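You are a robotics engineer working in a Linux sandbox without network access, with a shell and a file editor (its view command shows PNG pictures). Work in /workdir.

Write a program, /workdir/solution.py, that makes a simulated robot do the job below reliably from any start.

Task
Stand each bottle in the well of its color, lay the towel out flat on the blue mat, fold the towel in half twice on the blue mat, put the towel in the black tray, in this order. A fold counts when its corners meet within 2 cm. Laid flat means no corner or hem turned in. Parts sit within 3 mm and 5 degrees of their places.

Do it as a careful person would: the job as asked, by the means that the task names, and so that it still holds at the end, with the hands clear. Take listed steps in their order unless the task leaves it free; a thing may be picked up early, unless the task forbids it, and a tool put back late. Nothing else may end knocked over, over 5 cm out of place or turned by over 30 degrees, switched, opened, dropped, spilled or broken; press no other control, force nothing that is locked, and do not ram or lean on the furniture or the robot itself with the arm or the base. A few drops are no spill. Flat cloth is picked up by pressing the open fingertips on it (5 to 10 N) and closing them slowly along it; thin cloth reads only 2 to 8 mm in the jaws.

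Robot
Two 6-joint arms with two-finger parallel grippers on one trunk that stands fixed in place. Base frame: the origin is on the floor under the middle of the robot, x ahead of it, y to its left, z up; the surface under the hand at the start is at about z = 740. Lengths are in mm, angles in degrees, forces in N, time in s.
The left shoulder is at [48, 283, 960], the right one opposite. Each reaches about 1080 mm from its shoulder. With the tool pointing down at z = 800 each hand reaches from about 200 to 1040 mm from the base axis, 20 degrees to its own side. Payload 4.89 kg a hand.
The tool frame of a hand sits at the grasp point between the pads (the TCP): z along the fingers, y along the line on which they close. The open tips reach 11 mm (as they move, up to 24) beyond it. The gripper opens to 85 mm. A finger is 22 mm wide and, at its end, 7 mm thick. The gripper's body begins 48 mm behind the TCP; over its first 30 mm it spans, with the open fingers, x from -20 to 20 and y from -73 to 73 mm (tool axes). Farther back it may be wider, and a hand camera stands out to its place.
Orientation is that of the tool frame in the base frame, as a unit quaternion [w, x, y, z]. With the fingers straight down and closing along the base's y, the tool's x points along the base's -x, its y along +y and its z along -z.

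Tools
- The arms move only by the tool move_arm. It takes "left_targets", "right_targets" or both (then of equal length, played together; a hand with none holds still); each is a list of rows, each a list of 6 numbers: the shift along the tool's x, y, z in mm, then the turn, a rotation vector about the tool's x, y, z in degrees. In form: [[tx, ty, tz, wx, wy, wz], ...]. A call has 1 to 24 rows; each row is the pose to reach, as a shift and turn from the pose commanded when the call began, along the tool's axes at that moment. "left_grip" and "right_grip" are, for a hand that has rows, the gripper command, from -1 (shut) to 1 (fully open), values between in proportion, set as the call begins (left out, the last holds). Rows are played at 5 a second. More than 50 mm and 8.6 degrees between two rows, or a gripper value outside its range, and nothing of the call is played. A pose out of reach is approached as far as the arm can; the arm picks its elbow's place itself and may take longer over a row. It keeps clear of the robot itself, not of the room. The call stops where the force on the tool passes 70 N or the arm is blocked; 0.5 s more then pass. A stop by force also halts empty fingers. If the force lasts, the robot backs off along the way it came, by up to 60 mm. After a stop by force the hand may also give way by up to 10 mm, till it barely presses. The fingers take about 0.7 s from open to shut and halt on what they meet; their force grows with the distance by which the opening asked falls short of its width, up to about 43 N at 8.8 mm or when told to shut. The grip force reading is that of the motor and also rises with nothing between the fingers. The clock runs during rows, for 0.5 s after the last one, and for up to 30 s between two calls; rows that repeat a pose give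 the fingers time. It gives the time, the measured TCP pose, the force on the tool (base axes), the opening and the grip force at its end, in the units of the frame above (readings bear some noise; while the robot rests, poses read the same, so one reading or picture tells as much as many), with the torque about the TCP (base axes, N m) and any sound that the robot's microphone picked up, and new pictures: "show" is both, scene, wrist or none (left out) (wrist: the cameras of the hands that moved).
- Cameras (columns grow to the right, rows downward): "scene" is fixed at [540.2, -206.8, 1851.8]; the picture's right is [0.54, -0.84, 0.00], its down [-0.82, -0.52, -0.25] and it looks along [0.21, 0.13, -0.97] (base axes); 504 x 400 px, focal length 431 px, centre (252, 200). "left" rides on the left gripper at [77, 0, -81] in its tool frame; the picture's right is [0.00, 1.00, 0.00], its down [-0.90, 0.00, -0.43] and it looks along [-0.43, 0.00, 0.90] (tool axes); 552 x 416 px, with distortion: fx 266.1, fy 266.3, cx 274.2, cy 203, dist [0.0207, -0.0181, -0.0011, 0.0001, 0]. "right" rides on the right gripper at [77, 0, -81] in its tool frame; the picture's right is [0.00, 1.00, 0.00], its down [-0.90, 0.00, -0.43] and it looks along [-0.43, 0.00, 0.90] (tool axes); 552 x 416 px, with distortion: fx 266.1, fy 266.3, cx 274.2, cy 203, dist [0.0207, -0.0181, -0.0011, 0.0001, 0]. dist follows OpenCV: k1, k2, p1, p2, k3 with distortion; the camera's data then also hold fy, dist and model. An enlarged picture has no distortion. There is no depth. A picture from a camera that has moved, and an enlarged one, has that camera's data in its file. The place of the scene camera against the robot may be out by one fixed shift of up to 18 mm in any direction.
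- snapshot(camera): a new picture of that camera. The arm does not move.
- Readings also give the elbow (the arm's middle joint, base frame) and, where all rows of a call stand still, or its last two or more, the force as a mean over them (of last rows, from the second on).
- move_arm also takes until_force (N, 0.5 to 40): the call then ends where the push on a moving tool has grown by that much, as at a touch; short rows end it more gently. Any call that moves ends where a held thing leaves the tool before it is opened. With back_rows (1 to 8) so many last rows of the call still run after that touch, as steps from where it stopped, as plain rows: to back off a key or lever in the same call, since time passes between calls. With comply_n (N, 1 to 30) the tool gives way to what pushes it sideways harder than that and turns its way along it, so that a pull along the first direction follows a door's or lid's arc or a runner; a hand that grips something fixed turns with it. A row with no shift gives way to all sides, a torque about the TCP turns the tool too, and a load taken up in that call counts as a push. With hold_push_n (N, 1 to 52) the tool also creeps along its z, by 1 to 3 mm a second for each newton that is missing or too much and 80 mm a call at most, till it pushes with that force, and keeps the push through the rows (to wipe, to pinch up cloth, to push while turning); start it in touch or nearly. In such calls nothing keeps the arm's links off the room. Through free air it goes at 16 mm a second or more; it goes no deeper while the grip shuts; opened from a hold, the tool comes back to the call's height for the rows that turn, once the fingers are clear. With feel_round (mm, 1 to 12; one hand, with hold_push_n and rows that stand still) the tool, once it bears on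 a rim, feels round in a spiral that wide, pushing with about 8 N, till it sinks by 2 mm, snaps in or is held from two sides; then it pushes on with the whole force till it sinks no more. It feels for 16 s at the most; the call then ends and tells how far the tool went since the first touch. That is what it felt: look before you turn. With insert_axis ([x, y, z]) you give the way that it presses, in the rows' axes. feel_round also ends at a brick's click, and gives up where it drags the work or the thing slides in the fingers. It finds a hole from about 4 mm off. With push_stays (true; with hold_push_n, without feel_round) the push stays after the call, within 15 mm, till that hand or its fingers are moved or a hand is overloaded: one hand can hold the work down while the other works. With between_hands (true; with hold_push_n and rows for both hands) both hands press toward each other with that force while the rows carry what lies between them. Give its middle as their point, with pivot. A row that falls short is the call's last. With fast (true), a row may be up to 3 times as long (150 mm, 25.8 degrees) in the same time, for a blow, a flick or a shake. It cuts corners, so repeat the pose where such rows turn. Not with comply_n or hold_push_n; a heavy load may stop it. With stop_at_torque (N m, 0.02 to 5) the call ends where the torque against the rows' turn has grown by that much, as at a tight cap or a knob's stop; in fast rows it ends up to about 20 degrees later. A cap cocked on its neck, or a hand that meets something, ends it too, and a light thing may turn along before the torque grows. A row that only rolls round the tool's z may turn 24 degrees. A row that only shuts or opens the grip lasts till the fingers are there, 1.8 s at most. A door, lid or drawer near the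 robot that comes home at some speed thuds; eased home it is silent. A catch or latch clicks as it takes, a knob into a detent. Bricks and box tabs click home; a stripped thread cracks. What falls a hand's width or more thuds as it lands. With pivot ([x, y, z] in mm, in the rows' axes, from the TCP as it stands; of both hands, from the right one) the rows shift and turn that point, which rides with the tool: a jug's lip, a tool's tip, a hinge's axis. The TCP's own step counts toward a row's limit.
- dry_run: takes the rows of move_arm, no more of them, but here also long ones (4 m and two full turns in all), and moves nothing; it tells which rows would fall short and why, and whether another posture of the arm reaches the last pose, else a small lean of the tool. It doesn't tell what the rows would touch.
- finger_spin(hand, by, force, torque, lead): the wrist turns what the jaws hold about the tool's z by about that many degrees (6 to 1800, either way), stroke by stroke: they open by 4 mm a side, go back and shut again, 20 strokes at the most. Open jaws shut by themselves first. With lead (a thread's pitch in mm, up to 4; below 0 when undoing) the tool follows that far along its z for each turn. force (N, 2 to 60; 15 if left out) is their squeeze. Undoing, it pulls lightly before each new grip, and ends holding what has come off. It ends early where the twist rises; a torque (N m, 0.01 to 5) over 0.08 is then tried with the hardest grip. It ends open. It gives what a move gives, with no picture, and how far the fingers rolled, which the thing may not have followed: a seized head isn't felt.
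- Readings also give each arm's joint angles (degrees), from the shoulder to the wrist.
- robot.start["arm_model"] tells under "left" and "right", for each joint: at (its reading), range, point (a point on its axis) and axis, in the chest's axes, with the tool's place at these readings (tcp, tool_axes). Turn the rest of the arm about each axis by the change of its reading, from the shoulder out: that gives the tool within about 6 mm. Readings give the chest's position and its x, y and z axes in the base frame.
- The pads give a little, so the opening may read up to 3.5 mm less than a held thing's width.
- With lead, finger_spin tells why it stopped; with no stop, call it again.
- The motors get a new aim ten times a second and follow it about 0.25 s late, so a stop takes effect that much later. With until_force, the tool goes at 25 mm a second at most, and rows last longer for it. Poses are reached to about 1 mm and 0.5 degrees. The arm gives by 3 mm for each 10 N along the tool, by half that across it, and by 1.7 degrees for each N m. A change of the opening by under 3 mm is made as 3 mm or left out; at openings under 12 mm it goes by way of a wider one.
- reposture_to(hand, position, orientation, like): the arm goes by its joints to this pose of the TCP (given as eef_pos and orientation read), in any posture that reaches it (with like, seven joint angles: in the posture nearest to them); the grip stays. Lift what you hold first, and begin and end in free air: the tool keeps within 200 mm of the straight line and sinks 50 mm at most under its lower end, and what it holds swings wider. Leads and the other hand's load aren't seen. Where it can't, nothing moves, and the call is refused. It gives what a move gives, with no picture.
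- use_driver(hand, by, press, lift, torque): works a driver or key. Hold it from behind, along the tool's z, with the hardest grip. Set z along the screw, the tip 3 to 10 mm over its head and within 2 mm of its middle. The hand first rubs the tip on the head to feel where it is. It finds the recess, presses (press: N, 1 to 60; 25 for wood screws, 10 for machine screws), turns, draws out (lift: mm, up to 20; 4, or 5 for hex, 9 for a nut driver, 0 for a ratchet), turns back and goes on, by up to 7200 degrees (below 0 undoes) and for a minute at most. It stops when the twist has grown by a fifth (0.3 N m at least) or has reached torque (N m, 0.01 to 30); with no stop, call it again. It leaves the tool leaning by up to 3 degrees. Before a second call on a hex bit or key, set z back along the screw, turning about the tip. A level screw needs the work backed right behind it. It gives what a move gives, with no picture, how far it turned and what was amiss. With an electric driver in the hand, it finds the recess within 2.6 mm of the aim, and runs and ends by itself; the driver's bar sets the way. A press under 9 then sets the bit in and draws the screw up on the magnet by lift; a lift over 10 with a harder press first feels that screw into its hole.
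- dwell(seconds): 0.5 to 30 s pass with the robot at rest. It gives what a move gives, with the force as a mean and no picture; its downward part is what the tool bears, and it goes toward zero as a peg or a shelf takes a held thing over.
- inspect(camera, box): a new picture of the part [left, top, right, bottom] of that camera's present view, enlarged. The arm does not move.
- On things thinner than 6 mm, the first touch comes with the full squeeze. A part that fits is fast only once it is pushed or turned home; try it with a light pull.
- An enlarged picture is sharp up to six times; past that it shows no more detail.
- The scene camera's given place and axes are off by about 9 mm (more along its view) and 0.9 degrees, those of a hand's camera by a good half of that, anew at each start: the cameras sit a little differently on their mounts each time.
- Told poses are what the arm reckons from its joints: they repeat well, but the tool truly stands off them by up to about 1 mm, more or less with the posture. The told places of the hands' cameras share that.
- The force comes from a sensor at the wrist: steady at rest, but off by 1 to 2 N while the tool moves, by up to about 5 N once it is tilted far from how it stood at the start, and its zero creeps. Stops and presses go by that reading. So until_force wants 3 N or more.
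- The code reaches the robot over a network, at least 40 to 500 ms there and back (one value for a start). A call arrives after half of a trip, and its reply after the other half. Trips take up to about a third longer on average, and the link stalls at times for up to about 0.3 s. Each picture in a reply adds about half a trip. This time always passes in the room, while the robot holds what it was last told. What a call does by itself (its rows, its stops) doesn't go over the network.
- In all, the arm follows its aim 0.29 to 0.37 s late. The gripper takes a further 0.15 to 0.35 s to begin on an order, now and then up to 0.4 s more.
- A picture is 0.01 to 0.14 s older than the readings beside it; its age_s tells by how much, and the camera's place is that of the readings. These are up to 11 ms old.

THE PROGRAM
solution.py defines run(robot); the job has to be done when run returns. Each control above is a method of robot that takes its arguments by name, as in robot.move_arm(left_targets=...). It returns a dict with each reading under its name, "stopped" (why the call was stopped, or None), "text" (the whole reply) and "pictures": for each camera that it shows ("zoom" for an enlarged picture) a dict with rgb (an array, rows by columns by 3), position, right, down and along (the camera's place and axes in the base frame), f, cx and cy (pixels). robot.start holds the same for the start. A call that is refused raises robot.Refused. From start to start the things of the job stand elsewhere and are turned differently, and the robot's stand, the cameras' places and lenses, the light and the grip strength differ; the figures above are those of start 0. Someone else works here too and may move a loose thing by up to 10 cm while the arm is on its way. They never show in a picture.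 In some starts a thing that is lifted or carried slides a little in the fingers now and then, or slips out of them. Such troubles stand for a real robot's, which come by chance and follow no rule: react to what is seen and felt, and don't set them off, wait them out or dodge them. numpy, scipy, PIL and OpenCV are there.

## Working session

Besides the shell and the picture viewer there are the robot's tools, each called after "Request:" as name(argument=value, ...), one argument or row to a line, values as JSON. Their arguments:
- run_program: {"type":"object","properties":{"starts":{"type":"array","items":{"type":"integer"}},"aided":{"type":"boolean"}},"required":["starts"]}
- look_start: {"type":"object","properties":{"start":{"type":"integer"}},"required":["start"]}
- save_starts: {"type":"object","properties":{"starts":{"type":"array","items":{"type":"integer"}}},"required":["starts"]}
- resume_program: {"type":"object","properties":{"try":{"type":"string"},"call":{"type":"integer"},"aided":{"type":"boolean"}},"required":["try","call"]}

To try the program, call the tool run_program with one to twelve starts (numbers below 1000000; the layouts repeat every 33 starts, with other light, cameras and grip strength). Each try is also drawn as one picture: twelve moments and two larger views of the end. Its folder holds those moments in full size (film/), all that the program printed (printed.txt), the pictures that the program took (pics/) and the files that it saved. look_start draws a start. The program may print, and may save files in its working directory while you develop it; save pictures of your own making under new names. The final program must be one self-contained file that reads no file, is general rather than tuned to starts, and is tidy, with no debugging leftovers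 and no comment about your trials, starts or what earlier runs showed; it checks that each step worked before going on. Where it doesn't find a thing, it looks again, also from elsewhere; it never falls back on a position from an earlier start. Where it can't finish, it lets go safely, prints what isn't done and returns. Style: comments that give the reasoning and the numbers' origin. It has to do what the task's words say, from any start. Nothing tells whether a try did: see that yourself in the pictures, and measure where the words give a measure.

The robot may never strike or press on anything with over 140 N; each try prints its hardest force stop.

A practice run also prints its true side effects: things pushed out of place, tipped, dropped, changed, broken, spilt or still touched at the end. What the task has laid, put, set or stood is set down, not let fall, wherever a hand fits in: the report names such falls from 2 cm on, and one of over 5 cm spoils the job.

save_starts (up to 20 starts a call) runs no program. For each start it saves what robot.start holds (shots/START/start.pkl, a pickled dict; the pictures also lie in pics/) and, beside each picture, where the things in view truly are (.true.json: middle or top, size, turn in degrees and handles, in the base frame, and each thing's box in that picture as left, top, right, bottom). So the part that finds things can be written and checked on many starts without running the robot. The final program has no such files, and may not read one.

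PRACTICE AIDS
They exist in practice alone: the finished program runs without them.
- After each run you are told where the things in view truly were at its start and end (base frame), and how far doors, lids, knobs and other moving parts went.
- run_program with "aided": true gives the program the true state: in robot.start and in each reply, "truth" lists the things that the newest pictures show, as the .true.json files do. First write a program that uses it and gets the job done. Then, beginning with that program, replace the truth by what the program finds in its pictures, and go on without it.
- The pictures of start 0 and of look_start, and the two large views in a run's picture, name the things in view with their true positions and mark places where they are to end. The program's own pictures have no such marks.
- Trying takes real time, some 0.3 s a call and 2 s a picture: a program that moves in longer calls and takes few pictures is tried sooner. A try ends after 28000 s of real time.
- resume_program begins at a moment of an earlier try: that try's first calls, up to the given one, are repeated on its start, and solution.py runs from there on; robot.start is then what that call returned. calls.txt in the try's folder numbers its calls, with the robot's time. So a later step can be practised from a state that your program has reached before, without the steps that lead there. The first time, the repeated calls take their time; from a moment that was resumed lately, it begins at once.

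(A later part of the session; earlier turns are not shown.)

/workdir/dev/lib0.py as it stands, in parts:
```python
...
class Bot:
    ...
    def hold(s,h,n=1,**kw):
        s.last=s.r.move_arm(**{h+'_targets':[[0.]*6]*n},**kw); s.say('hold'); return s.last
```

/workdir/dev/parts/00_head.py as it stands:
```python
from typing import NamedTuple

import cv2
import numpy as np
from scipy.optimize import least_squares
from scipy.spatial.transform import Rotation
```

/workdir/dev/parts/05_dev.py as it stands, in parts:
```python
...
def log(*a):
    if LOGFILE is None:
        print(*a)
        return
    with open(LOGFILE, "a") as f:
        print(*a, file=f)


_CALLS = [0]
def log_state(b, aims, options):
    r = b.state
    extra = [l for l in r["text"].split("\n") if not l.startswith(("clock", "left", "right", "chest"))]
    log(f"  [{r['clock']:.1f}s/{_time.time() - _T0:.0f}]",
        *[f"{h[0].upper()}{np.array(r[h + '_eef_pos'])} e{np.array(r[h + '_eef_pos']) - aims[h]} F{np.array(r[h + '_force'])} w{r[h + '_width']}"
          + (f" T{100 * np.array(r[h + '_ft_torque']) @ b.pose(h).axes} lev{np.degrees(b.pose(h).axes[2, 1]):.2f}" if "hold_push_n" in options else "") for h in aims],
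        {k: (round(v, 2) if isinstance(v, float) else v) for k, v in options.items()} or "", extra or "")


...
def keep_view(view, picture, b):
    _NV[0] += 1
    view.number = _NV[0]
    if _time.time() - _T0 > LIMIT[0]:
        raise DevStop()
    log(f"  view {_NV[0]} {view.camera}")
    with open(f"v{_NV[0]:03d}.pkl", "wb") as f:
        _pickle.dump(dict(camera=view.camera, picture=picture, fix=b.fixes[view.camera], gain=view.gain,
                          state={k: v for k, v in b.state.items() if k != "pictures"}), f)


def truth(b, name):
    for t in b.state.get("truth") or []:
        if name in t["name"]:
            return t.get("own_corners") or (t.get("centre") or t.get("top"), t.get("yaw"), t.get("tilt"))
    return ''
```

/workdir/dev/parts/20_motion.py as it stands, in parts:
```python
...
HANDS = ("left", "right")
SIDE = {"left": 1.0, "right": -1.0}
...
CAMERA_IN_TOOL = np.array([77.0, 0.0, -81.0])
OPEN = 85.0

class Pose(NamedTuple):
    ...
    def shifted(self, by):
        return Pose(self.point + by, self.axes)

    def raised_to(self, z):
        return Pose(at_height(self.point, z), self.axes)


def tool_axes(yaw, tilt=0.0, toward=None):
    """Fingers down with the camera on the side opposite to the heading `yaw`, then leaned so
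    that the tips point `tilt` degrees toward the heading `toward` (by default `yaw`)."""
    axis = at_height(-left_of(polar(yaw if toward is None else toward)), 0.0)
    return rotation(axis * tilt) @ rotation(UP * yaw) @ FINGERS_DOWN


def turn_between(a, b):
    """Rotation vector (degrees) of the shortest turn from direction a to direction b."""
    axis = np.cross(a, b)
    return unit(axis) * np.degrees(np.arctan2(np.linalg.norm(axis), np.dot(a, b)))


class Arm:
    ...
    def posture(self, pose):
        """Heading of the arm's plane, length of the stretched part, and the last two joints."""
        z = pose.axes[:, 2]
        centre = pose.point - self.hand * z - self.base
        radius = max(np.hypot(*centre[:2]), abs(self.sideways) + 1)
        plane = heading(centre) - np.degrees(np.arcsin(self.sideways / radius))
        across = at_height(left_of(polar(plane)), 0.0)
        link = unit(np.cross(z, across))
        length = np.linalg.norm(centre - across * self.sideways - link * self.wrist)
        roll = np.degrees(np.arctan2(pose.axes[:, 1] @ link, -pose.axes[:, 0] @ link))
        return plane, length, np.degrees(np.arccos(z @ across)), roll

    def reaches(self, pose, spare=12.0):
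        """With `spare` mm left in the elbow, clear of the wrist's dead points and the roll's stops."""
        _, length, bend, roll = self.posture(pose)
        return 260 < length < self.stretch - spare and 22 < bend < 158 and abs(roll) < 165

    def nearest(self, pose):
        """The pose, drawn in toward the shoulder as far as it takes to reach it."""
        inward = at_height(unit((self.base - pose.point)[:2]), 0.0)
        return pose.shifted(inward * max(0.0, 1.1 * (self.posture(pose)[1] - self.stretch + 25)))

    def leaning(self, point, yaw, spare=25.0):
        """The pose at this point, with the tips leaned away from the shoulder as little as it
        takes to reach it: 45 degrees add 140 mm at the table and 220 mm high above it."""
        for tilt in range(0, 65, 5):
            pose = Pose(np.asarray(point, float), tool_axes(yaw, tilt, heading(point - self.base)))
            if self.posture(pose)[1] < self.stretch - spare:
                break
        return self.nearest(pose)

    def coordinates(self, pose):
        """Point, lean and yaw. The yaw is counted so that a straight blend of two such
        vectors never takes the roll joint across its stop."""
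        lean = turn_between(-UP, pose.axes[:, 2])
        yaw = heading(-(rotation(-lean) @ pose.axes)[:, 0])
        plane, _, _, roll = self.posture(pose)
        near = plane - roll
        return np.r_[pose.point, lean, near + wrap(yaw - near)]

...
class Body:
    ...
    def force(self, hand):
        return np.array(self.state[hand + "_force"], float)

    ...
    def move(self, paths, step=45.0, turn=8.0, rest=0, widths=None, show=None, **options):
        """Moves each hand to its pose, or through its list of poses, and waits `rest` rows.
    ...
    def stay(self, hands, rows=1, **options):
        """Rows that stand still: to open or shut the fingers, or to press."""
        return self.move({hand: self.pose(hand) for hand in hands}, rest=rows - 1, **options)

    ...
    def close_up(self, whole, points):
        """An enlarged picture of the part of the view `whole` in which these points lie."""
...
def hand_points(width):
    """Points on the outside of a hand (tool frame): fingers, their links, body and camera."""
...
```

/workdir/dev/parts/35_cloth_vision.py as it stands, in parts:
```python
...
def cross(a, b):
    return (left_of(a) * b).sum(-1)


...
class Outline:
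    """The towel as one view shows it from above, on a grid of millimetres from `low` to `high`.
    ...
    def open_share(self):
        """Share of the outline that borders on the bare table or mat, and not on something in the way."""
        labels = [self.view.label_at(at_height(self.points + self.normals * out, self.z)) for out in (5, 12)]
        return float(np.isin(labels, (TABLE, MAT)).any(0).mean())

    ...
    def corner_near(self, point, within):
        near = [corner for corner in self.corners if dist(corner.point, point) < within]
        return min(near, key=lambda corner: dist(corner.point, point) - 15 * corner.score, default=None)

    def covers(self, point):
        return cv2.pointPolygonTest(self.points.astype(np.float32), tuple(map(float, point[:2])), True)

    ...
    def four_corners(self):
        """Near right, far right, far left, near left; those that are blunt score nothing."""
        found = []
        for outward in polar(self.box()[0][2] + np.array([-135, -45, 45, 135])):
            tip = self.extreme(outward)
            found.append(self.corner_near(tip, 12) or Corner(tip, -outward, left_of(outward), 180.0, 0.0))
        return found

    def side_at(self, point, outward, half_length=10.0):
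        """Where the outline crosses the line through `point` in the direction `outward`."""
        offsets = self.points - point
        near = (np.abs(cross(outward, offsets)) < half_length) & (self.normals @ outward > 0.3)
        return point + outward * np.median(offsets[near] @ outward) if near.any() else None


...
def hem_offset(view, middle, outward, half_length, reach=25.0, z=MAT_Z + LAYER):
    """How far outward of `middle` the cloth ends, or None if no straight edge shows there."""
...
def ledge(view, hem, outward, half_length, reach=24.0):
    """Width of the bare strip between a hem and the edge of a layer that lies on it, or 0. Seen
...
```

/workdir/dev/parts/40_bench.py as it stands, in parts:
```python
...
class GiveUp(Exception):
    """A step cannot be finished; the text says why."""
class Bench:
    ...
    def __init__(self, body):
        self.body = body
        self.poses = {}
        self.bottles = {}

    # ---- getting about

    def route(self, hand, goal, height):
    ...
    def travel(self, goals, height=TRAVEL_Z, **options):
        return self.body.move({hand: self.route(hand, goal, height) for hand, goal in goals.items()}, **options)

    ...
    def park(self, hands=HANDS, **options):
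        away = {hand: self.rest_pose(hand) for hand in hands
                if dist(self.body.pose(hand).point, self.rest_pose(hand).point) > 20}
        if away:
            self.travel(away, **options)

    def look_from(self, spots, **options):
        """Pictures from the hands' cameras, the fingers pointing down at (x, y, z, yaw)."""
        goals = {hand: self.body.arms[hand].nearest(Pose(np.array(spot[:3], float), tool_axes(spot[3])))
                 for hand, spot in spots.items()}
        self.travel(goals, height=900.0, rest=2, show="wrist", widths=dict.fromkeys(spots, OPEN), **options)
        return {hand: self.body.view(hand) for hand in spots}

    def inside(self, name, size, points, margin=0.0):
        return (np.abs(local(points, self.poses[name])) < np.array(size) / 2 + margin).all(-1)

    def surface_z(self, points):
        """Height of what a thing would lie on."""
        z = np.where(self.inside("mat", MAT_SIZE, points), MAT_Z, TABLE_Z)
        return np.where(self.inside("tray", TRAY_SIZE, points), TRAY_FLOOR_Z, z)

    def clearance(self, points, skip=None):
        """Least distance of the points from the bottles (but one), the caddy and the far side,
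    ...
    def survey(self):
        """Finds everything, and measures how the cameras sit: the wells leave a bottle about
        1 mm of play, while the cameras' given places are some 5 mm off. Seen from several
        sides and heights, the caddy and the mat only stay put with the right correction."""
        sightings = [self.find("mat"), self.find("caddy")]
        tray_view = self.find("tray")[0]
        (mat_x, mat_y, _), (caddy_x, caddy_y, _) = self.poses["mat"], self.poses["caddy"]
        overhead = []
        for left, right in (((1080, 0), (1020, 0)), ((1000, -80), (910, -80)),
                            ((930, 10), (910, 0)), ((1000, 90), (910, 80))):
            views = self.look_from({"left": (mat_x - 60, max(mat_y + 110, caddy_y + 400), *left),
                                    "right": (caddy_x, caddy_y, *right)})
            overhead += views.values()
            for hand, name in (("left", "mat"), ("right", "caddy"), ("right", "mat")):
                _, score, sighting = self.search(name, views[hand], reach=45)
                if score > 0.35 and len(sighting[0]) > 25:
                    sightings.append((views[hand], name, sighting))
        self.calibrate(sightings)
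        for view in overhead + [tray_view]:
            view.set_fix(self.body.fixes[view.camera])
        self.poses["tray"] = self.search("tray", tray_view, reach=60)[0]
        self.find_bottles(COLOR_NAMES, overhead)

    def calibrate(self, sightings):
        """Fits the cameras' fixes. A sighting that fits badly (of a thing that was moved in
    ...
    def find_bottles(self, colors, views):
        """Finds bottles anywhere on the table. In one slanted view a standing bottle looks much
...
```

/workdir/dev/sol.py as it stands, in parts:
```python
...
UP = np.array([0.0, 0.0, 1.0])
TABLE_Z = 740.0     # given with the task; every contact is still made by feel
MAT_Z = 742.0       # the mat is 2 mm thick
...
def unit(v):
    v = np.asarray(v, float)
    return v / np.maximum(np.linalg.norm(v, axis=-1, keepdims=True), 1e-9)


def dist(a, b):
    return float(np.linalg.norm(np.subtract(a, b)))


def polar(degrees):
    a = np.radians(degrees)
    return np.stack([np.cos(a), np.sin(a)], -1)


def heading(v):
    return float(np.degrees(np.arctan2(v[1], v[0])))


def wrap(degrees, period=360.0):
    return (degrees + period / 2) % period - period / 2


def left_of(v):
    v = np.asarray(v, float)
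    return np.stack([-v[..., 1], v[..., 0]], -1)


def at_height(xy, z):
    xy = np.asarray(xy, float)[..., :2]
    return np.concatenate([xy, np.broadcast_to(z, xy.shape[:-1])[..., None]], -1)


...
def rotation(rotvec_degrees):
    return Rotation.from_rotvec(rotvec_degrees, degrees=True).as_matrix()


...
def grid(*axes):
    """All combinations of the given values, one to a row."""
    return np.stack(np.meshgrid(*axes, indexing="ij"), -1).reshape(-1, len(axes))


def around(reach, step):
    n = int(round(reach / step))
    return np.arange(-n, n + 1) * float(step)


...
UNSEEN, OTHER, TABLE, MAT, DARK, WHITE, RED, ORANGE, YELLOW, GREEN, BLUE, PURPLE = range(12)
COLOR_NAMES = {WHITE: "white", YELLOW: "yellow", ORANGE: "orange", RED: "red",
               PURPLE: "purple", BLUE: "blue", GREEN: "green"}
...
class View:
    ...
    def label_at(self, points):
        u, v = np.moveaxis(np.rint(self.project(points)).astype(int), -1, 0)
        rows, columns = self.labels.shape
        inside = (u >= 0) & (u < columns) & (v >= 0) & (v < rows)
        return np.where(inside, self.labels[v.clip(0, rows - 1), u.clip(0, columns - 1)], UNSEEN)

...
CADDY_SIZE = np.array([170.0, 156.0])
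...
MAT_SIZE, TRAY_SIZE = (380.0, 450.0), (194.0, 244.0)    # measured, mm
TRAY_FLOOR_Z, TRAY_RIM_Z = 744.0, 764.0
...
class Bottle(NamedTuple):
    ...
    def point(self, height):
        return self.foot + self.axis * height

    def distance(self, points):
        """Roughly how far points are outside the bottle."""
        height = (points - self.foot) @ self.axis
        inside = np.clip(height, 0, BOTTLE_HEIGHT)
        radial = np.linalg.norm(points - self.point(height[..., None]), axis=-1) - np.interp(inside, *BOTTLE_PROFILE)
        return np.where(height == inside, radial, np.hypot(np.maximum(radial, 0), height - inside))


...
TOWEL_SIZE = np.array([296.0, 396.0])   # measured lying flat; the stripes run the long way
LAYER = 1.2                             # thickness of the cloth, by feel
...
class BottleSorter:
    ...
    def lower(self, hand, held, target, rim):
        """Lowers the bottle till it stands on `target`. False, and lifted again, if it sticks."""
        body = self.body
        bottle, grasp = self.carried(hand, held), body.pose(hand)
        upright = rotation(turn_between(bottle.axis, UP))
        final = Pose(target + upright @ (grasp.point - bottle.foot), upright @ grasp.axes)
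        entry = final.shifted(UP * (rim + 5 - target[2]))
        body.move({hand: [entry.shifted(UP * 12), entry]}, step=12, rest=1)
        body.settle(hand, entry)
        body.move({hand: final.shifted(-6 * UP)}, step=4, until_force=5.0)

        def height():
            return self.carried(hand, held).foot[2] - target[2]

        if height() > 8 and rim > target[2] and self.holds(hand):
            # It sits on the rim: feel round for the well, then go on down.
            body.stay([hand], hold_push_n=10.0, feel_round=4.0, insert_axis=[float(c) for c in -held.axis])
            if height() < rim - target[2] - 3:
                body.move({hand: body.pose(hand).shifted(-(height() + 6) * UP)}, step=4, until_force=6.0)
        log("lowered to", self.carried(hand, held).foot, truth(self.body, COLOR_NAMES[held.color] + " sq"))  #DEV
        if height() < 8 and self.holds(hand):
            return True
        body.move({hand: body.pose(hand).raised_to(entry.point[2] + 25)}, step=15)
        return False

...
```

View /workdir/pics/m.png

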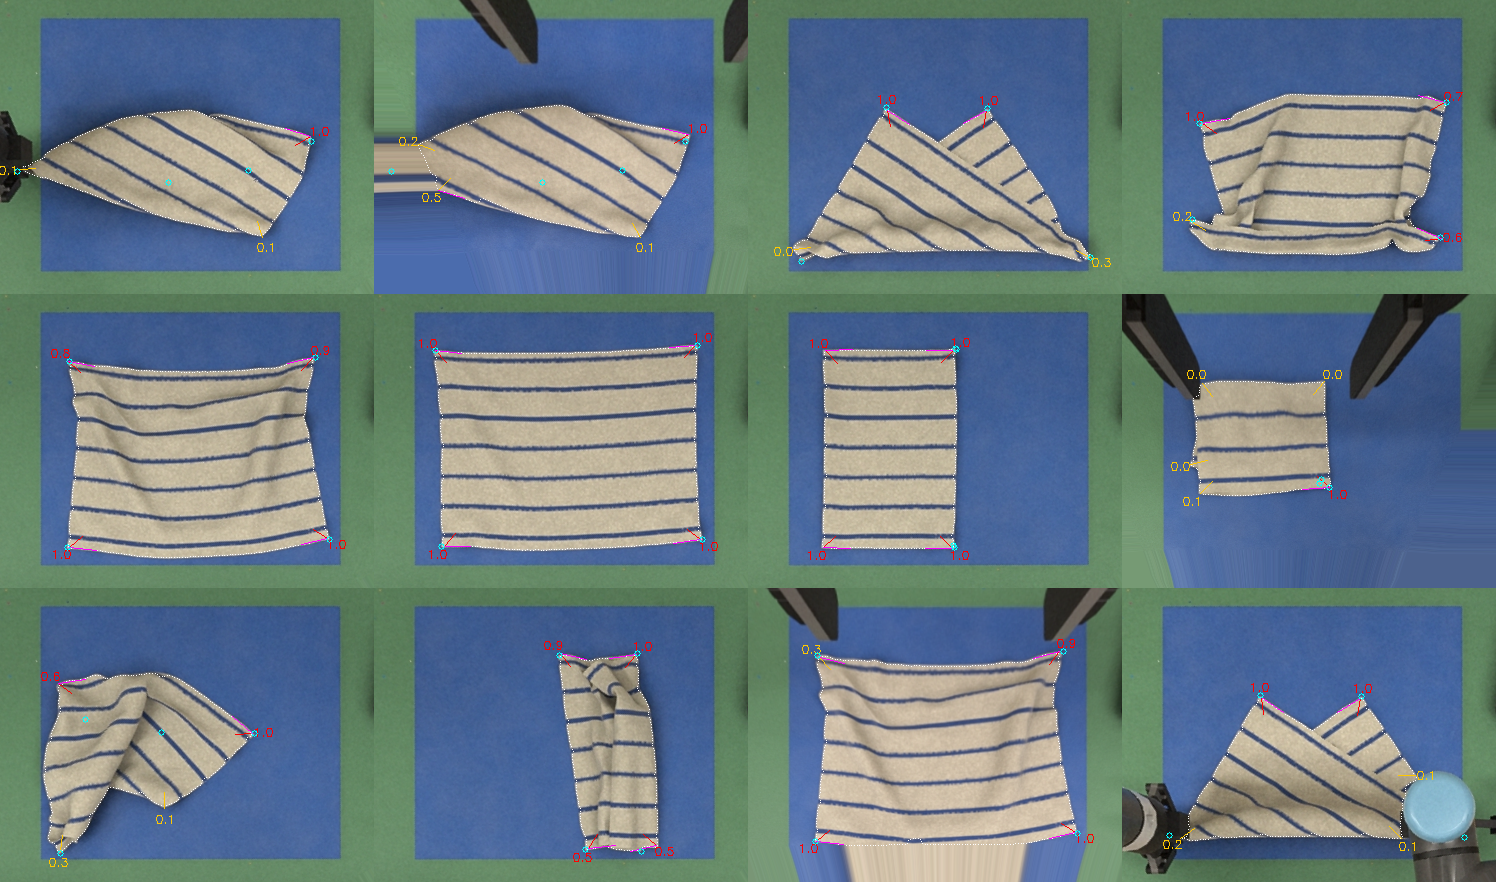

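```bash
cd /workdir/dev; python3 - <<'E'
import re
p='parts/05_dev.py'; s=open(p).read()
s=s.replace('''    log(f"  [{r['clock']:.1f}s/{_time.time() - _T0:.0f}]",''','''    log(f"  [#{_CALLS[0]} {r['clock']:.1f}s/{_time.time() - _T0:.0f}]",''')
s=s.replace('''state={k: v for k, v in b.state.items() if k != "pictures"}), f)''','''state={**{k: v for k, v in b.state.items() if k != "pictures"}, "truth": _TRUTH[0]}), f)''')
s=s.replace('for t in b.state.get("truth") or []:','for t in _TRUTH[0] or []:')
s+='''

_TRUTH = [None]


class Spy:
    def __init__(self, robot):
        self._r, self.start, self.Refused = robot, robot.start, robot.Refused

    def __getattr__(self, name):
        def call(**k):
            _CALLS[0] += 1
            r = getattr(self._r, name)(**k)
            if r.get("truth"):
                _TRUTH[0] = r["truth"]
            return r
        return call


def tlog(note, *more):
    for t in _TRUTH[0] or []:
        if t["name"] == "towel":
            c = np.array(t["own_corners"])
            d = np.linalg.norm(c[:, None] - c[None], axis=2)
            return log(f"T #{_CALLS[0]} {note}", c.astype(int).tolist(), t["lies_open"], t["top_z"], "d01 %.0f d23 %.0f d03 %.0f d12 %.0f max %.0f" % (d[0, 1], d[2, 3], d[0, 3], d[1, 2], d.max()), *more)
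    log(f"T #{_CALLS[0]} {note} no truth", *more)


def peek(body, note):
    if _TRUTH[0] is not None:
        body.robot.snapshot(camera="scene")
        tlog(note)


def dump_bench(bench):
    _pickle.dump(dict(fixes=bench.body.fixes, poses=bench.poses, near_edge=bench.near_edge, bottles={c: tuple(b) for c, b in bench.bottles.items()},
                      arm_model=bench.body.robot.start["arm_model"]), open("bench.pkl", "wb"))
'''
open(p,'w').write(s)

p='parts/20_motion.py'; s=open(p).read()
old=s[s.index('    def leaning(self'):s.index('    def coordinates')]
new='''    def leaning(self, tip, yaw):
        """The pose with the shut fingers' tips at this point, leaned away from the shoulder as little
        as it takes to reach it: 45 degrees add 140 mm at the table and 220 mm high above it."""
        for tilt in range(0, 65, 5):
            axes = tool_axes(yaw, tilt, heading(tip - self.base))
            pose = Pose(tip - tip_reach(0) * axes[:, 2], axes)
            if self.posture(pose)[1] < self.stretch - 25:
                break
        return self.nearest(pose)

'''
s=s.replace(old,new)
s=s.replace('''    def raised_to(self, z):
        return Pose(at_height(self.point, z), self.axes)
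''','''    def raised_to(self, z):
        return Pose(at_height(self.point, z), self.axes)

    def backed(self, by):
        return self.shifted(-by * self.axes[:, 2])

    @property
    def tip(self):
        """Where the fingers end when they are shut."""
        return self.point + tip_reach(0) * self.axes[:, 2]


def tip_reach(width):
    """How far the fingers end beyond the TCP at this opening, found by touching the mat."""
    return float(np.interp(width, [0, 30, 45, 60, OPEN], [25, 24, 22.5, 19.4, 11]))
''')
open(p,'w').write(s)

p='parts/40_bench.py'; s=open(p).read()
s=s.replace('''        self.bottles = {}

    # ---- getting''','''        self.bottles = {}
        self.near_edge = None

    # ---- getting''')
s=s.replace('''        self.find_bottles(COLOR_NAMES, overhead)

''','''        self.find_near_edge(sightings[0][0])
        self.find_bottles(COLOR_NAMES, overhead)

    def find_near_edge(self, view):
        """The x at which the table ends toward the robot; the mat's edge if that does not show."""
        mat_x, mat_y, _ = self.poses["mat"]
        xs = mat_x - MAT_SIZE[0] / 2 - np.arange(0, 150, 2.0)
        points = at_height(grid(xs, mat_y + around(400, 20)), TABLE_Z)
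        share = (view.label_at(points) == TABLE).reshape(len(xs), -1).mean(1)
        self.near_edge = xs[share >= 0.7 * share.max()].min()
        log("near edge", self.near_edge - mat_x)  #DEV

''')
open(p,'w').write(s)
E
cat > parts/60_cloth.py <<'E'
# ---------------------------------------------------------------- handling cloth

class Spoiled(Exception):
    """The towel is not as the next move needs it: it has to be put down and looked at anew."""


def tip_pose(xy, z, yaw, tilt, width):
    """The hand with the middle of its fingertips over `xy` and their lowest edges at height z.
    It leans about the line on which the fingers close, so that both touch."""
    axes = tool_axes(yaw, tilt)
    return Pose(at_height(xy, z + FINGER_HALF * abs(axes[2, 0])) - tip_reach(width) * axes[:, 2], axes)


def edge_pose(xy, z, inward, tilt, width):
    """The same with the tips leaned `inward` and their lowest edges on `xy`."""
    return tip_pose(xy + inward * FINGER_HALF * np.cos(np.radians(tilt)), z, heading(inward), tilt, width)


class Cloth:
    """Looking at the towel, and what the hands can do to it."""

    PUSH = 8.0      # the task advises 5 to 10 N for pinching up cloth

    def __init__(self, bench):
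        self.bench, self.body = bench, bench.body
        self.holding = set()

    @property
    def mat(self):
        return self.bench.poses["mat"][:2]

    # ---- looking

    def allowed(self, xy):
        bench = self.bench
        on_table = (xy[..., 0] > bench.near_edge + 4) & (xy[..., 0] < self.mat[0] + MAT_SIZE[0] / 2 + 25)
        return (on_table | bench.inside("tray", TRAY_SIZE, xy, 40)) & ~bench.inside("caddy", CADDY_SIZE, xy, 15)

    def outline(self, view, about=None, margin=60.0):
        """The towel in a view: near the points `about`, or anywhere on the table."""
        if about is None:
            about = self.mat + [[-200, -600], [220, 650]]
        about = np.reshape(about, (-1, 2))
        return Outline(view, about.min(0) - margin, about.max(0) + margin, self.allowed)

    def look(self):
        """The whole towel, from the scene camera, or from a hand where that does not show it all."""
        free = [hand for hand in HANDS if hand not in self.holding]
        self.bench.park(free, rest=1)
        whole = self.body.view("scene")
        best = self.outline(whole)
        if best:
            frame = np.r_[best.points - 40, best.points + 40]
            best = self.outline(self.body.close_up(whole, at_height(frame, MAT_Z)), best.points)
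        if self.holding or best and best.open_share() > 0.9 and best.centre[1] < self.mat[1] + 250:
            return self.noted(best)
        spots = [best.centre] if best else []
        for spot in spots + [self.mat + [0, y] for y in (0, 380, -380)]:
            hand = "left" if spot[1] > self.mat[1] - 100 else "right"
            self.bench.park([other for other in HANDS if other != hand])
            outline = self.outline(self.bench.look_from({hand: (spot[0] + 10, spot[1], 1060, 0)})[hand])
            if outline and (outline.open_share() > 0.9 or not best or outline.area > best.area):
                best = outline
            if best and best.open_share() > 0.8:
                break
        if not best:
            raise GiveUp("the towel was not found")
        return self.noted(best)

    def noted(self, outline):  #DEV
        if outline:  #DEV
            tlog("look", f"v{outline.view.number} area {outline.area / TOWEL_SIZE.prod():.3f} open {outline.open_share():.2f}", *outline.box(), [(*c.point.round().astype(int).tolist(), round(c.score, 1)) for c in outline.corners])  #DEV
        return outline  #DEV

    # ---- planning

    def touch_pose(self, hand, xy, yaws, width, turn=0.0):
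        """The best pose for pressing the fingertips on `xy`, with its yaw; None if there is none.
        `yaws` maps each yaw that would do to its cost. The roll joint must have `turn` degrees left."""
        arm, z = self.body.arms[hand], float(self.bench.surface_z(xy)) + LAYER
        best, best_cost = None, np.inf
        for yaw, cost in yaws.items():
            for tilt in (0, 12, -12, 24, -24, 36, -36):
                pose = tip_pose(xy, z, yaw, tilt, width)
                if cost + abs(tilt) < best_cost and arm.reaches(pose) and arm.reaches(pose.backed(80)):
                    room = self.bench.clearance(pose.point + hand_points(width) @ pose.axes.T)
                    roll = arm.posture(pose)[3]
                    total = cost + abs(tilt) + 4 * max(0, 20 - room) + 4 * max(0, abs(roll - turn) - 130) + abs(roll) / 20
                    if room > 5 and total < best_cost:
                        best, best_cost = (pose, yaw), total
        return best

    # ---- doing

    def press(self, hands, push):
        """Lets the fingertips creep down till they all press with about this force."""
        for _ in range(5):
            self.body.stay(hands, rows=4, hold_push_n=push)
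            if all(-self.body.force(hand) @ self.body.pose(hand).axes[:, 2] > 0.7 * push for hand in hands):
                return
        raise Spoiled("the fingers found nothing to press on")

    def touch(self, poses, push):
        """Comes down along the fingers, which leaves the cloth where it is, and presses."""
        if self.body.move({hand: [pose.backed(15), pose.backed(2)] for hand, pose in poses.items()}, step=20, rest=1):
            raise Spoiled("the hand was stopped on its way down")
        self.press(list(poses), push)

    def pinch(self, poses, width):
        """Closes the pressing fingers bit by bit: they go no deeper while they shut, yet their
        tips move out by up to 6 mm, and the push has to follow."""
        self.touch(poses, self.PUSH)
        self.holding |= set(poses)
        for opening in np.linspace(width, 0, int(np.ceil(width / 14)) + 1)[1:]:
            self.body.stay(list(poses), hold_push_n=self.PUSH, widths=dict.fromkeys(poses, opening))

    def holds(self, hand):
        """A pinch of cloth reads 1.2 to 4 mm; empty fingers read none."""
        return self.body.width(hand) > 0.6

    def carry(self, paths, **options):
        """Moves with the towel in hand, and makes sure that it is still there."""
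        stopped = self.body.move(paths, **options)
        if stopped and "until_force" not in options or not all(self.holds(hand) for hand in self.holding):
            raise Spoiled(stopped or "the towel slipped from the fingers")
        return stopped

    def unpinch(self, hands, width):
        """Opens the fingers while they press lightly, which spreads out what they had gathered."""
        self.press(hands, 4.0)
        for opening in np.linspace(0, width, 5)[1:]:
            self.body.stay(hands, hold_push_n=4.0, widths=dict.fromkeys(hands, opening))
        self.withdraw(hands)

    def let_go(self, hands, width=26.0):
        self.body.stay(hands, rows=2, widths=dict.fromkeys(hands, width))
        self.withdraw(hands)

    def withdraw(self, hands):
        self.holding -= set(hands)
        self.body.move({hand: [self.body.pose(hand).backed(by) for by in (30, 80)] for hand in hands}, step=20)

    def wipe(self, strokes, width, push):
        """Presses the fingertips on the cloth and drags it along: hand -> (pose, shift)."""
        self.touch({hand: pose for hand, (pose, _) in strokes.items()}, push)
        self.body.move({hand: self.body.pose(hand).shifted(at_height(shift, 0.0)) for hand, (_, shift) in strokes.items()},
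                       step=4, rest=1, hold_push_n=push)
        self.body.move({hand: self.body.pose(hand).shifted(15 * UP) for hand in strokes}, step=10)

    def put_down(self):
        """Lets whatever the hands still hold down on the mat, and frees them."""
        body, hands = self.body, [hand for hand in HANDS if hand in self.holding]
        full = [hand for hand in hands if self.holds(hand)]
        empty = [hand for hand in hands if hand not in full]
        if empty:
            self.let_go(empty)
            self.bench.park(empty)
        if full:
            tips = {hand: body.pose(hand).tip for hand in full}
            half = min(dist(*tips.values()) / 2, 200.0) if len(full) == 2 else 0.0
            paths = {}
            for hand, tip in tips.items():
                arm = body.arms[hand]
                yaw, xy = arm.coordinates(body.pose(hand))[6], self.mat + [0, 40 + SIDE[hand] * half]
                high = max(tip[2], 1000.0)
                paths[hand] = [arm.leaning(point, yaw) for point in
                               (at_height(tip, high), at_height(xy + [80, 0], high), at_height(xy - [120, 0], MAT_Z + 25))]
            body.move(paths, step=30)
            self.let_go(full, 45.0)
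E
sed -i 's/^OPEN = 85.0$/OPEN = 85.0\nFINGER_HALF = 11.0/' parts/20_motion.py
cat > parts/70_spread.py <<'E'
# ---------------------------------------------------------------- step 2: laying the towel flat

class Spreader:
    """Gravity sorts the towel out. Hung from one corner, its lowest point is the opposite one;
    stretched between those two and laid down, it shows the other two; and hung from the ends of
    a long hem, it can be laid flat. How far the hands get apart tells which corners they hold."""

    INSET, WIDTH = 30.0, 55.0       # a corner is pinched this far inside its tip, from this opening
    LONG_SPAN = 324.0               # between the fingertips; 225 for a short hem, 434 for a diagonal
    HANG_Z = 1045.0                 # the towel then hangs just clear of the table

    def __init__(self, cloth):
        self.cloth, self.bench, self.body = cloth, cloth.bench, cloth.body
        self.offsets = {}           # each hand's yaw against the inward direction of its corner
        self.wipes = 0

    @property
    def middle(self):
        """Where the towel is to lie: near the robot, for reach, and away from the caddy."""
        return self.cloth.mat + [-25.0, 8.0]

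    # ---- judging

    @staticmethod
    def sides(corners):
        """Lengths of the right, far, left and near side, less what they are on a flat towel."""
        return np.array([dist(corners[k].point, corners[(k + 1) % 4].point) - TOWEL_SIZE[k % 2] for k in range(4)])

    def is_open(self, outline):
        """All four corners show, and it lies on the mat: the rest can be wiped out."""
        corners = outline.four_corners()
        return (min(corner.score for corner in corners) > 0.25 and outline.area > 0.75 * TOWEL_SIZE.prod()
                and (np.abs(self.sides(corners)) < 55).all() and abs(outline.box()[0][2]) < 12
                and self.bench.inside("mat", MAT_SIZE, outline.points, 3).all())

    def is_flat(self, outline):
        """A corner or hem that is turned in takes away a sharp, striped corner or 20 mm of a side.
        A smooth towel measures 96 % of its area, as the outline runs just inside the hem."""
        corners, lenient = outline.four_corners(), self.wipes >= 2
        return (self.is_open(outline) and min(corner.score for corner in corners) > 0.55
                and self.sides(corners).min() > (-16 if lenient else -11)
                and outline.area > (0.92 if lenient else 0.945) * TOWEL_SIZE.prod())

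    # ---- one round

    def improve(self, outline):
        if self.is_open(outline) and self.wipes < 4:
            self.wipes += 1
            return self.smooth(outline)
        self.wipes = 0
        pair = self.long_hem(outline)
        if pair:
            side = self.body_side(pair["left"], pair["right"].point)
            self.take(pair, self.aims(side))
        else:
            side = 0
            self.take_diagonal(outline)
        for _ in range(3):
            span = self.stretch(side)
            if abs(span - self.LONG_SPAN) < 35:
                return self.lay_flat(span, side or 1)
            side = self.change_corner(span)
        raise Spoiled("no long hem was got hold of")

    # ---- corners

    @staticmethod
    def aims(side):
        """Headings into the cloth from the two held corners when the towel trails toward +x
        (side 1) or -x (side -1), or is stretched along its diagonal (0)."""
        return {hand: -SIDE[hand] * (90 - 45 * side) for hand in HANDS}

    @staticmethod
    def body_side(left_corner, right_point):
        """The side on which the towel trails once the hem between the hands runs along y."""
        return 1 if cross(right_point - left_corner.point, left_corner.inward) > 0 else -1

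    def grip(self, hand, corner, aim):
        """The fingers close across the corner, or askew where room or reach want it."""
        inward = heading(corner.inward)
        yaws = {inward + flip + skew: abs(skew) for skew in (0, 15, -15, 30, -30, 45, -45) for flip in (0, 180)}
        return self.cloth.touch_pose(hand, corner.point + self.INSET * corner.inward, yaws, self.WIDTH, wrap(aim - inward))

    def long_hem(self, outline):
        """Two of the towel's own corners whose long hems run toward each other, or None."""
        best, best_score = None, 0.45
        for left, right in itertools.permutations(outline.corners, 2):
            line = right.point - left.point
            side = self.body_side(left, right.point)
            if (line[1] < 0 and 280 < np.linalg.norm(line) < 410 and cross(line, right.inward) * side > 0
                    and min(unit(line) @ left.hem, -unit(line) @ right.hem) > 0.75):
                score = min(left.score, right.score) * np.interp(np.linalg.norm(line), [280, 385], [0.6, 1.0])
                pair = {"left": left, "right": right}
                if score > best_score and all(self.grip(hand, pair[hand], self.aims(side)[hand]) for hand in HANDS):
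                    best, best_score = pair, score
        return best

    def take(self, corners, aims):
        """Pinches a corner with each of these hands, after a near look at it."""
        grips = {hand: self.grip(hand, corner, aims[hand]) for hand, corner in corners.items()}
        if not all(grips.values()):
            raise Spoiled("a corner is out of reach")
        self.bench.travel({hand: pose.backed(80) for hand, (pose, _) in grips.items()}, height=920.0,
                          widths=dict.fromkeys(corners, self.WIDTH), rest=1, show="wrist")
        poses = {}
        for hand, corner in corners.items():
            pose, yaw = grips[hand]
            outline = self.cloth.outline(self.body.view(hand), corner.point, 130)
            seen = outline and outline.corner_near(corner.point, 22)
            log("near look", hand, corner, seen, "yaw", yaw)  #DEV
            if seen and seen.inward @ corner.inward > 0.8:
                shift = seen.point + self.INSET * seen.inward - (corner.point + self.INSET * corner.inward)
                pose, corner = pose.shifted(at_height(shift, 0.0)), seen
            elif not outline or not -15 < outline.covers(corner.point) < 15:
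                raise Spoiled("the towel has been moved")
            poses[hand], self.offsets[hand] = pose, yaw - heading(corner.inward)
        self.cloth.pinch(poses, self.WIDTH)

    def holding_at(self, hand, xy, z, aim):
        return self.body.arms[hand].leaning(at_height(xy, z), aim + self.offsets[hand])

    def lifted(self, hand, by):
        pose = self.body.pose(hand)
        return self.body.arms[hand].leaning(pose.tip + by * UP, self.body.arms[hand].coordinates(pose)[6])

    # ---- moves

    def take_diagonal(self, outline):
        """The left hand hangs the towel from the likeliest corner and draws it out along y; the
        right one takes the far end."""
        def promise(corner):    # a tip that stands out from the heap is likely to lie in one layer
            return corner.score + dist(corner.point, outline.centre) / 300 - corner.angle / 400

        corners = sorted(outline.corners, key=promise, reverse=True)
        corner = next((c for c in corners if self.grip("left", c, -90)), None)
        if corner is None:
            return self.fetch(outline)
        self.bench.park(["right"])
        self.take({"left": corner}, {"left": -90})
        # The diagonal is 495 mm long. Drawn 480 mm along, the towel's end is dragged a little and lies flat.
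        start = np.array([self.cloth.mat[0] - 45, max(self.cloth.mat[1] - 60, -120)])
        self.cloth.carry({"left": [self.lifted("left", 200), self.holding_at("left", start + [0, 250], 1190, -90),
                                   self.holding_at("left", start, 1190, -90)]}, rest=3)
        self.cloth.carry({"left": [self.holding_at("left", start + [0, y], z, -90)
                                   for y, z in ((15, 1140), (230, 880), (400, 785), (480, 775))]}, step=30)
        outline, tip = self.cloth.look(), self.body.pose("left").tip[:2]
        ends = [c for c in outline.corners if dist(c.point, tip) > 230]
        if not ends:
            raise Spoiled("the towel did not hang out")
        self.take({"right": max(ends, key=lambda c: dist(c.point, tip) + 50 * c.score)}, {"right": 90})

    def fetch(self, outline):
        """The right hand takes a towel that lies beyond the left one's reach; it is then put down on the mat."""
        self.bench.park(["left"])
        grip = self.cloth.touch_pose("right", outline.points.mean(0), dict.fromkeys(range(-90, 91, 30), 0), self.WIDTH)
        if grip:
            self.bench.travel({"right": grip[0].backed(80)}, widths={"right": self.WIDTH})
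            self.cloth.pinch({"right": grip[0]}, self.WIDTH)
        raise Spoiled("the towel lay out of reach")

    def spread_to(self, xy, z, span, side):
        aims = self.aims(side)
        return {hand: self.holding_at(hand, xy + [0, SIDE[hand] * span / 2], z, aims[hand]) for hand in HANDS}

    def span(self):
        return dist(*(self.body.pose(hand).tip for hand in HANDS))

    def stretch(self, side):
        """Lifts the towel and draws the hands apart till it pulls. Returns their distance."""
        middle, slack = self.middle + [0, 20 if side else 80], min(self.span() - 25, 390)
        up = self.spread_to(middle, self.HANG_Z, slack, side)
        # Rising by different ways, the hands must not get farther apart than they are.
        self.cloth.carry({hand: [self.lifted(hand, 110), up[hand]] for hand in HANDS}, step=30, rest=2)
        taut = self.cloth.carry(self.spread_to(middle, self.HANG_Z, 480, side), step=5, until_force=3.5)
        log("span", self.span(), taut)  #DEV
        peek(self.body, "stretched")  #DEV
        if not taut:
            raise Spoiled("the towel never came taut")
        return self.span()

    def change_corner(self, span):
        """Lays the towel down toward the robot, so that its free corners trail, and moves the left
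        hand to the one at the other end of the right hand's long hem. Returns the towel's side."""
        end = self.cloth.mat + [-150, 90]
        steps = [self.spread_to(end + [x, 0], z, span - 10, 0) for x, z in ((215, 1000), (205, 940), (80, 810), (0, 758))]
        self.cloth.carry({hand: [step[hand] for step in steps] for hand in HANDS}, step=25)
        self.cloth.let_go(["left"], 45.0)
        outline, held = self.cloth.look(), self.body.pose("right").tip[:2]

        def promise(corner):    # the held corner's own tip lies some 25 mm beyond the fingers
            line = held - corner.point
            return corner.score * (1 + max(0, unit(line) @ corner.hem)) - abs(np.linalg.norm(line) - 370) / 150

        for corner in sorted(outline.corners, key=promise, reverse=True):
            side = self.body_side(corner, held)
            if corner.score > 0.3 and dist(corner.point, held) > 240 and self.grip("left", corner, self.aims(side)["left"]):
                self.take({"left": corner}, self.aims(side))
                return side
        raise Spoiled("no free corner shows")

    def lay_flat(self, span, side):
        """The free hem meets the mat first; the hands then draw away from it and down at about
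        45 degrees, 25 mm farther than the towel is wide, so that it is dragged smooth."""
        end = self.middle - [side * 112, 0]
        steps = [self.spread_to(end + [side * x, 0], z, span - 8, side)
                 for x, z in ((295, self.HANG_Z), (285, 980), (125, 838), (42, 778), (0, 752))]
        for hand, aim in self.aims(side).items():
            yaws = {aim + self.offsets[hand] + skew: abs(skew) for skew in (0, 15, -15, 30, -30, 45, -45)}
            level = self.cloth.touch_pose(hand, steps[-1][hand].tip[:2], yaws, self.WIDTH)
            if level:
                steps[-1][hand] = level[0].backed(10)
        self.cloth.carry(steps[0], step=30, rest=3)
        self.cloth.carry({hand: [step[hand] for step in steps[1:]] for hand in HANDS}, step=25)
        self.cloth.unpinch(HANDS, self.WIDTH)

    def smooth(self, outline):
        """Wipes the ends of the shorter long hem out to where they belong; the rest holds by its weight."""
        near_right, far_right, far_left, near_left = outline.four_corners()
        hems = [{"left": near_left, "right": near_right}, {"left": far_left, "right": far_right}]
        loose, firm = sorted(hems, key=lambda hem: dist(hem["left"].point, hem["right"].point))
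        along = unit(firm["left"].point - firm["right"].point)
        outward = left_of(along) * np.sign(cross(along, loose["left"].point - firm["left"].point))
        middle = (firm["left"].point + firm["right"].point) / 2 + TOWEL_SIZE[0] * outward
        strokes = {}
        for hand, corner in loose.items():
            out = unit(outward + SIDE[hand] * along)
            shift = middle + SIDE[hand] * along * TOWEL_SIZE[1] / 2 - corner.point + 3 * out
            grip = self.cloth.touch_pose(hand, corner.point - 24 * out + shift, dict.fromkeys(range(-135, 180, 45), 0), 0.0)
            if grip:
                strokes[hand] = grip[0].shifted(at_height(-shift, 0.0)), shift
        log("wipe", {hand: s[1] for hand, s in strokes.items()})  #DEV
        if strokes:
            self.bench.travel({hand: pose.backed(40) for hand, (pose, _) in strokes.items()}, height=920.0,
                              widths=dict.fromkeys(strokes, 0.0))
            self.cloth.wipe(strokes, 0.0, 4.0)
E
cat > parts/80_fold.py <<'E'
# ---------------------------------------------------------------- steps 3 and 4: folding, and the tray

class Folder:
    """Each fold is pinched up at both ends of its own line and lifted, so that the halves hang
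    side by side, and is then laid down like a sheet. The corners are never touched and stay smooth."""

    WIDTH = 60.0        # from this opening a pinch gathers the same 20 mm from either side
    HEM_TILT = 32.0     # at 18 degrees or less the fingers only catch the upper of two hems
    STRIP = 9.0         # of the lower hem must lie bare for the fingers' edges

    def __init__(self, cloth):
        self.cloth, self.bench, self.body = cloth, cloth.bench, cloth.body

    # ---- judging

    @staticmethod
    def fits(outline, size, under, over):
        """Whether the outline is a full rectangle of about this size. Halves whose corners miss
        each other by 20 mm make it 10 mm longer, or 20 mm wider."""
        excess = outline.box()[1] - size
        return bool((excess > -np.array(under)).all() and (excess < over).all() and outline.area > 0.88 * np.prod(size))

    def is_half(self, outline):
        return self.fits(outline, TOWEL_SIZE / [1, 2], (12, 14), (15, 9))

    def is_quarter(self, outline):
        return self.fits(outline, TOWEL_SIZE / 2, (22, 14), (12, 16))

    # ---- the folding move

    def course(self, poses, turn, axis, stations):
        """The hands' ways when they turn the line between them back by `turn` and carry its middle
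        through the stations. Where one falls short it swings about that line, which runs along
        `axis`. Returns the ways with the largest swing, or None."""
        middle = np.mean([pose.tip for pose in poses.values()], axis=0)
        square = rotation(-turn * UP)
        paths, largest = {hand: [] for hand in poses}, 0
        for hand, pose in poses.items():
            for station in stations:
                tip = station + at_height(square @ (pose.tip - middle), 0.0)
                for swing in sorted(range(-45, 46, 5), key=abs):
                    axes = rotation(swing * np.array(axis)) @ square @ pose.axes
                    step = Pose(tip - tip_reach(0) * axes[:, 2], axes)
                    if self.body.arms[hand].reaches(step):
                        break
                else:
                    return None
                paths[hand].append(step)
                largest = max(largest, abs(swing))
        return paths, largest

    def hang_and_lay(self, turn, axis, stations):
        """The first two stations lift the towel, the others lay it down."""
        course = self.course({hand: self.body.pose(hand) for hand in HANDS}, turn, axis, stations)
        if course is None:
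            raise Spoiled("the fold is out of reach")
        peek(self.body, "pinched")  #DEV
        self.cloth.carry({hand: path[:2] for hand, path in course[0].items()}, step=22, rest=4)
        peek(self.body, "hanging")  #DEV
        self.cloth.carry({hand: path[2:] for hand, path in course[0].items()}, step=16, rest=1)
        peek(self.body, "down")  #DEV
        self.cloth.let_go(HANDS)

    # ---- first fold

    def plan_first(self, near, far, turn):
        """Which hand takes the far hem, and how it leans: the poses and the stations of the lay.
        The halves are 180 mm long; drawn 235 mm along, the lower one is dragged taut."""
        across, best = polar(turn), None
        centre = (near + far) / 2
        for shift in (0, -20, 20):
            end = np.array([self.cloth.mat[0] - 25, self.cloth.mat[1] + 150 + shift])
            stations = [at_height(centre, MAT_Z + 110)] + [at_height(end - [0, y], MAT_Z + z) for y, z in
                                                            ((235, 215), (222, 175), (110, 75), (45, 25), (0, 10))]
            for far_hand, near_hand in (HANDS, HANDS[::-1]):
                for tilt in (25, 32, 39):
                    poses = {far_hand: tip_pose(far - 14 * across, MAT_Z + LAYER, turn, tilt, self.WIDTH),
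                             near_hand: tip_pose(near + 14 * across, MAT_Z + LAYER, turn, 25, self.WIDTH)}
                    course = self.course(poses, turn, (1, 0, 0), stations)
                    if course and all(self.body.arms[hand].reaches(pose) for hand, pose in poses.items()):
                        cost = course[1] + tilt + abs(shift)
                        if best is None or cost < best[0]:
                            best = cost, poses, stations
        log("fold plan", best)  #DEV
        if best is None:
            raise Spoiled("the long hems are out of reach")
        return best[1:]

    def fold_first(self, outline):
        near_right, far_right, far_left, near_left = (corner.point for corner in outline.four_corners())
        near, far = (near_right + near_left) / 2, (far_right + far_left) / 2
        across = unit(far - near)
        near, far = outline.side_at(near, -across), outline.side_at(far, across)
        poses, stations = self.plan_first(near, far, heading(across))
        self.bench.travel({hand: pose.backed(100) for hand, pose in poses.items()}, height=900.0,
                          widths=dict.fromkeys(HANDS, self.WIDTH), rest=1, show="wrist")
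        near_hand = min(HANDS, key=lambda hand: poses[hand].point[0])
        self.confirm(near_hand, [near_right, near_left])
        self.cloth.pinch(poses, self.WIDTH)
        self.hang_and_lay(heading(across), (1, 0, 0), stations)

    def confirm(self, hand, corners):
        """Makes sure, just before the fingers go down, that nobody has moved the towel."""
        outline = self.cloth.outline(self.body.view(hand), corners, 100)
        gaps = [np.linalg.norm(outline.points - corner, axis=1).min() if outline else np.inf for corner in corners]
        log("confirm", gaps, [outline.corner_near(c, 15) for c in corners] if outline else None)  #DEV
        if max(gaps) > 10:
            raise Spoiled("the towel has been moved")

    # ---- second fold

    def bare_strip(self, hem, along):
        """Strokes the upper layer back till a strip of the lower hem lies bare, so that the edges
        of the fingers land on the lower layer and gather both. Returns the middle of that hem."""
        hover = edge_pose(hem, MAT_Z + 25, along, self.HEM_TILT, self.WIDTH)
        for stroke in range(5):
            self.body.move({"right": hover}, step=15, rest=2, show="wrist")
            view = self.body.view("right")
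            offset = hem_offset(view, hem, -along, 35)
            if offset is None:
                break
            hem = hem - offset * along
            strips = [ledge(view, hem + side * left_of(along) * self.WIDTH / 2, -along, 7) for side in (-1, 1)]
            tlog("strip", offset, strips)  #DEV
            if min(strips) > self.STRIP - 2:
                return hem
            pose = edge_pose(hem + (max(strips) + 5) * along, MAT_Z + 2 * LAYER, along, self.HEM_TILT, self.WIDTH)
            self.cloth.wipe({"right": (pose, (self.STRIP - min(strips) + 2) * along)}, self.WIDTH, 5.0)
        raise Spoiled("the lower hem would not show")

    def fold_second(self, outline):
        """The right hand takes the two hems, the left one the first fold. The halves are 130 mm
        long and spread as they hang: it takes a draw of 220 mm to pull the lower one taut."""
        near_right, far_right, far_left, near_left = (corner.point for corner in outline.four_corners())
        hem, fold = (near_right + far_right) / 2, (near_left + far_left) / 2
        along = unit(fold - hem)
        hem, fold = outline.side_at(hem, -along), outline.side_at(fold, along)
        poses = {"right": edge_pose(hem, MAT_Z, along, self.HEM_TILT, self.WIDTH),
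                 "left": edge_pose(fold - 4 * along, MAT_Z + LAYER, -along, 25, self.WIDTH)}
        for hand, pose in poses.items():
            if not self.body.arms[hand].reaches(pose) or self.bench.clearance(pose.point + hand_points(self.WIDTH) @ pose.axes.T) < 5:
                raise Spoiled("there is no room for the second fold")
        self.bench.travel({hand: pose.backed(100) for hand, pose in poses.items()}, height=900.0,
                          widths=dict.fromkeys(HANDS, self.WIDTH), rest=1, show="wrist")
        self.confirm("right", [near_right, far_right])
        hem = self.bare_strip(hem, along)
        poses["right"] = edge_pose(hem + along, MAT_Z + LAYER / 2, along, self.HEM_TILT, self.WIDTH)
        self.cloth.pinch(poses, self.WIDTH)
        end = self.cloth.mat + [-160, 50]
        stations = [at_height((hem + fold) / 2, MAT_Z + 120)] + [at_height(end + [x, 0], MAT_Z + z) for x, z in
                                                                  ((220, 170), (220, 140), (140, 75), (60, 20), (0, 11))]
        self.hang_and_lay(heading(along) - 90, (0, 1, 0), stations)

    # ---- the tray

    SCOOP_WIDTH, SCOOP_LEAN, SCOOP_OUTSIDE, SCOOP_FOLLOW = 36.0, 12.0, 8.0, 0.5

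    def scoop(self, outline):
        """Takes the middle of the second fold, which joins all four layers. The hand leans so that
        its outer finger slides on the mat, and follows the closing fingers so that the inner one
        stays put: if it moved, it would drag the top layer along."""
        pose, _ = outline.box()
        inward, width = polar(pose[2]), self.SCOOP_WIDTH
        fold = outline.side_at(pose[:2], -inward, 20)
        axes = tool_axes(pose[2] + 90, self.SCOOP_LEAN, pose[2])
        lowest = (width / 2 + 7) * abs(axes[2, 1])
        grip = Pose(at_height(fold + (width / 2 - self.SCOOP_OUTSIDE) * inward, MAT_Z + lowest) - tip_reach(width) * axes[:, 2], axes)
        self.bench.travel({"right": grip.backed(100)}, height=900.0, widths={"right": width}, rest=1, show="wrist")
        self.confirm("right", [corner.point for corner in outline.four_corners()[::3]])
        self.cloth.touch({"right": grip}, 3.0)
        self.cloth.holding.add("right")
        start = self.body.pose("right")
        for opening in np.linspace(width, 0, 4)[1:]:
            closed = width - max(opening, 4)
            shift = at_height(self.SCOOP_FOLLOW * closed * inward, -closed / 2 * abs(axes[2, 1]) + 0.8)
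            self.body.move({"right": start.shifted(shift)}, rest=1, widths={"right": opening})
        peek(self.body, "scooped")  #DEV

    def put_in_tray(self, outline):
        """The packet only lies flat in the tray with its fold along the long wall. So it is hung
        over the far wall and drawn toward the near one, which pulls all its layers taut again."""
        self.scoop(outline)
        arm, tray = self.body.arms["right"], self.bench.poses["tray"]
        across = heading(left_of(polar(tray[2])) * np.sign(left_of(polar(tray[2]))[0]))

        def over(u, z, lean):
            tip = at_height(tray[:2] + u * polar(across), z)
            for more in range(0, 45, 5):
                axes = tool_axes(across + 90, lean + more, across)
                pose = Pose(tip - tip_reach(0) * axes[:, 2], axes)
                if arm.reaches(pose, 20):
                    break
            return arm.nearest(pose)

        here = self.body.pose("right")
        lift = [here.shifted(np.array(shift, float)) for shift in ((-10, 0, 30), (40, 0, 130), (90, 0, 220))]
        self.cloth.carry({"right": lift + [over(60, 990, 15), over(125, 930, 25)]}, step=25, rest=4)
        peek(self.body, "over the tray")  #DEV
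        self.cloth.carry({"right": [over(115, TRAY_RIM_Z + 110, 25), over(40, TRAY_RIM_Z + 48, 10),
                                    over(-25, TRAY_FLOOR_Z + 26, -5), over(-62, TRAY_FLOOR_Z + 14, -10)]}, step=14, rest=1)
        self.cloth.let_go(["right"])

    def look_in_tray(self):
        tray = self.bench.poses["tray"]
        view = self.bench.look_from({"right": (tray[0] - 20, tray[1], 960, 0)})["right"]
        outline = self.cloth.outline(view, tray[:2], 220)
        self.cloth.noted(outline)  #DEV
        return outline

    def is_in_tray(self, outline):
        return outline and self.is_quarter(outline) and self.bench.inside("tray", TRAY_SIZE[::-1], outline.points, 6).all()
E
sed -i '1s/^/import itertools\n/' parts/00_head.py; grep -n "TRAY_SIZE" parts/*.py; grep -n "find tray" ../runs/008_start0/log.txt
```

```text
parts/10_vision.py:277:MAT_SIZE, TRAY_SIZE = (380.0, 450.0), (194.0, 244.0)    # measured, mm
parts/10_vision.py:281:            "tray": rectangle_pattern((TABLE_Z + TRAY_RIM_Z) / 2, np.add(TRAY_SIZE, 7), DARK, 30),
parts/40_bench.py:53:        return np.where(self.inside("tray", TRAY_SIZE, points), TRAY_FLOOR_Z, z)
parts/60_cloth.py:37:        return (on_table | bench.inside("tray", TRAY_SIZE, xy, 40)) & ~bench.inside("caddy", CADDY_SIZE, xy, 15)
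parts/80_fold.py:211:        return outline and self.is_quarter(outline) and self.bench.inside("tray", TRAY_SIZE[::-1], outline.points, 6).all()
7:find tray [ 918.6 -417.3  -10.1] 1.0
```

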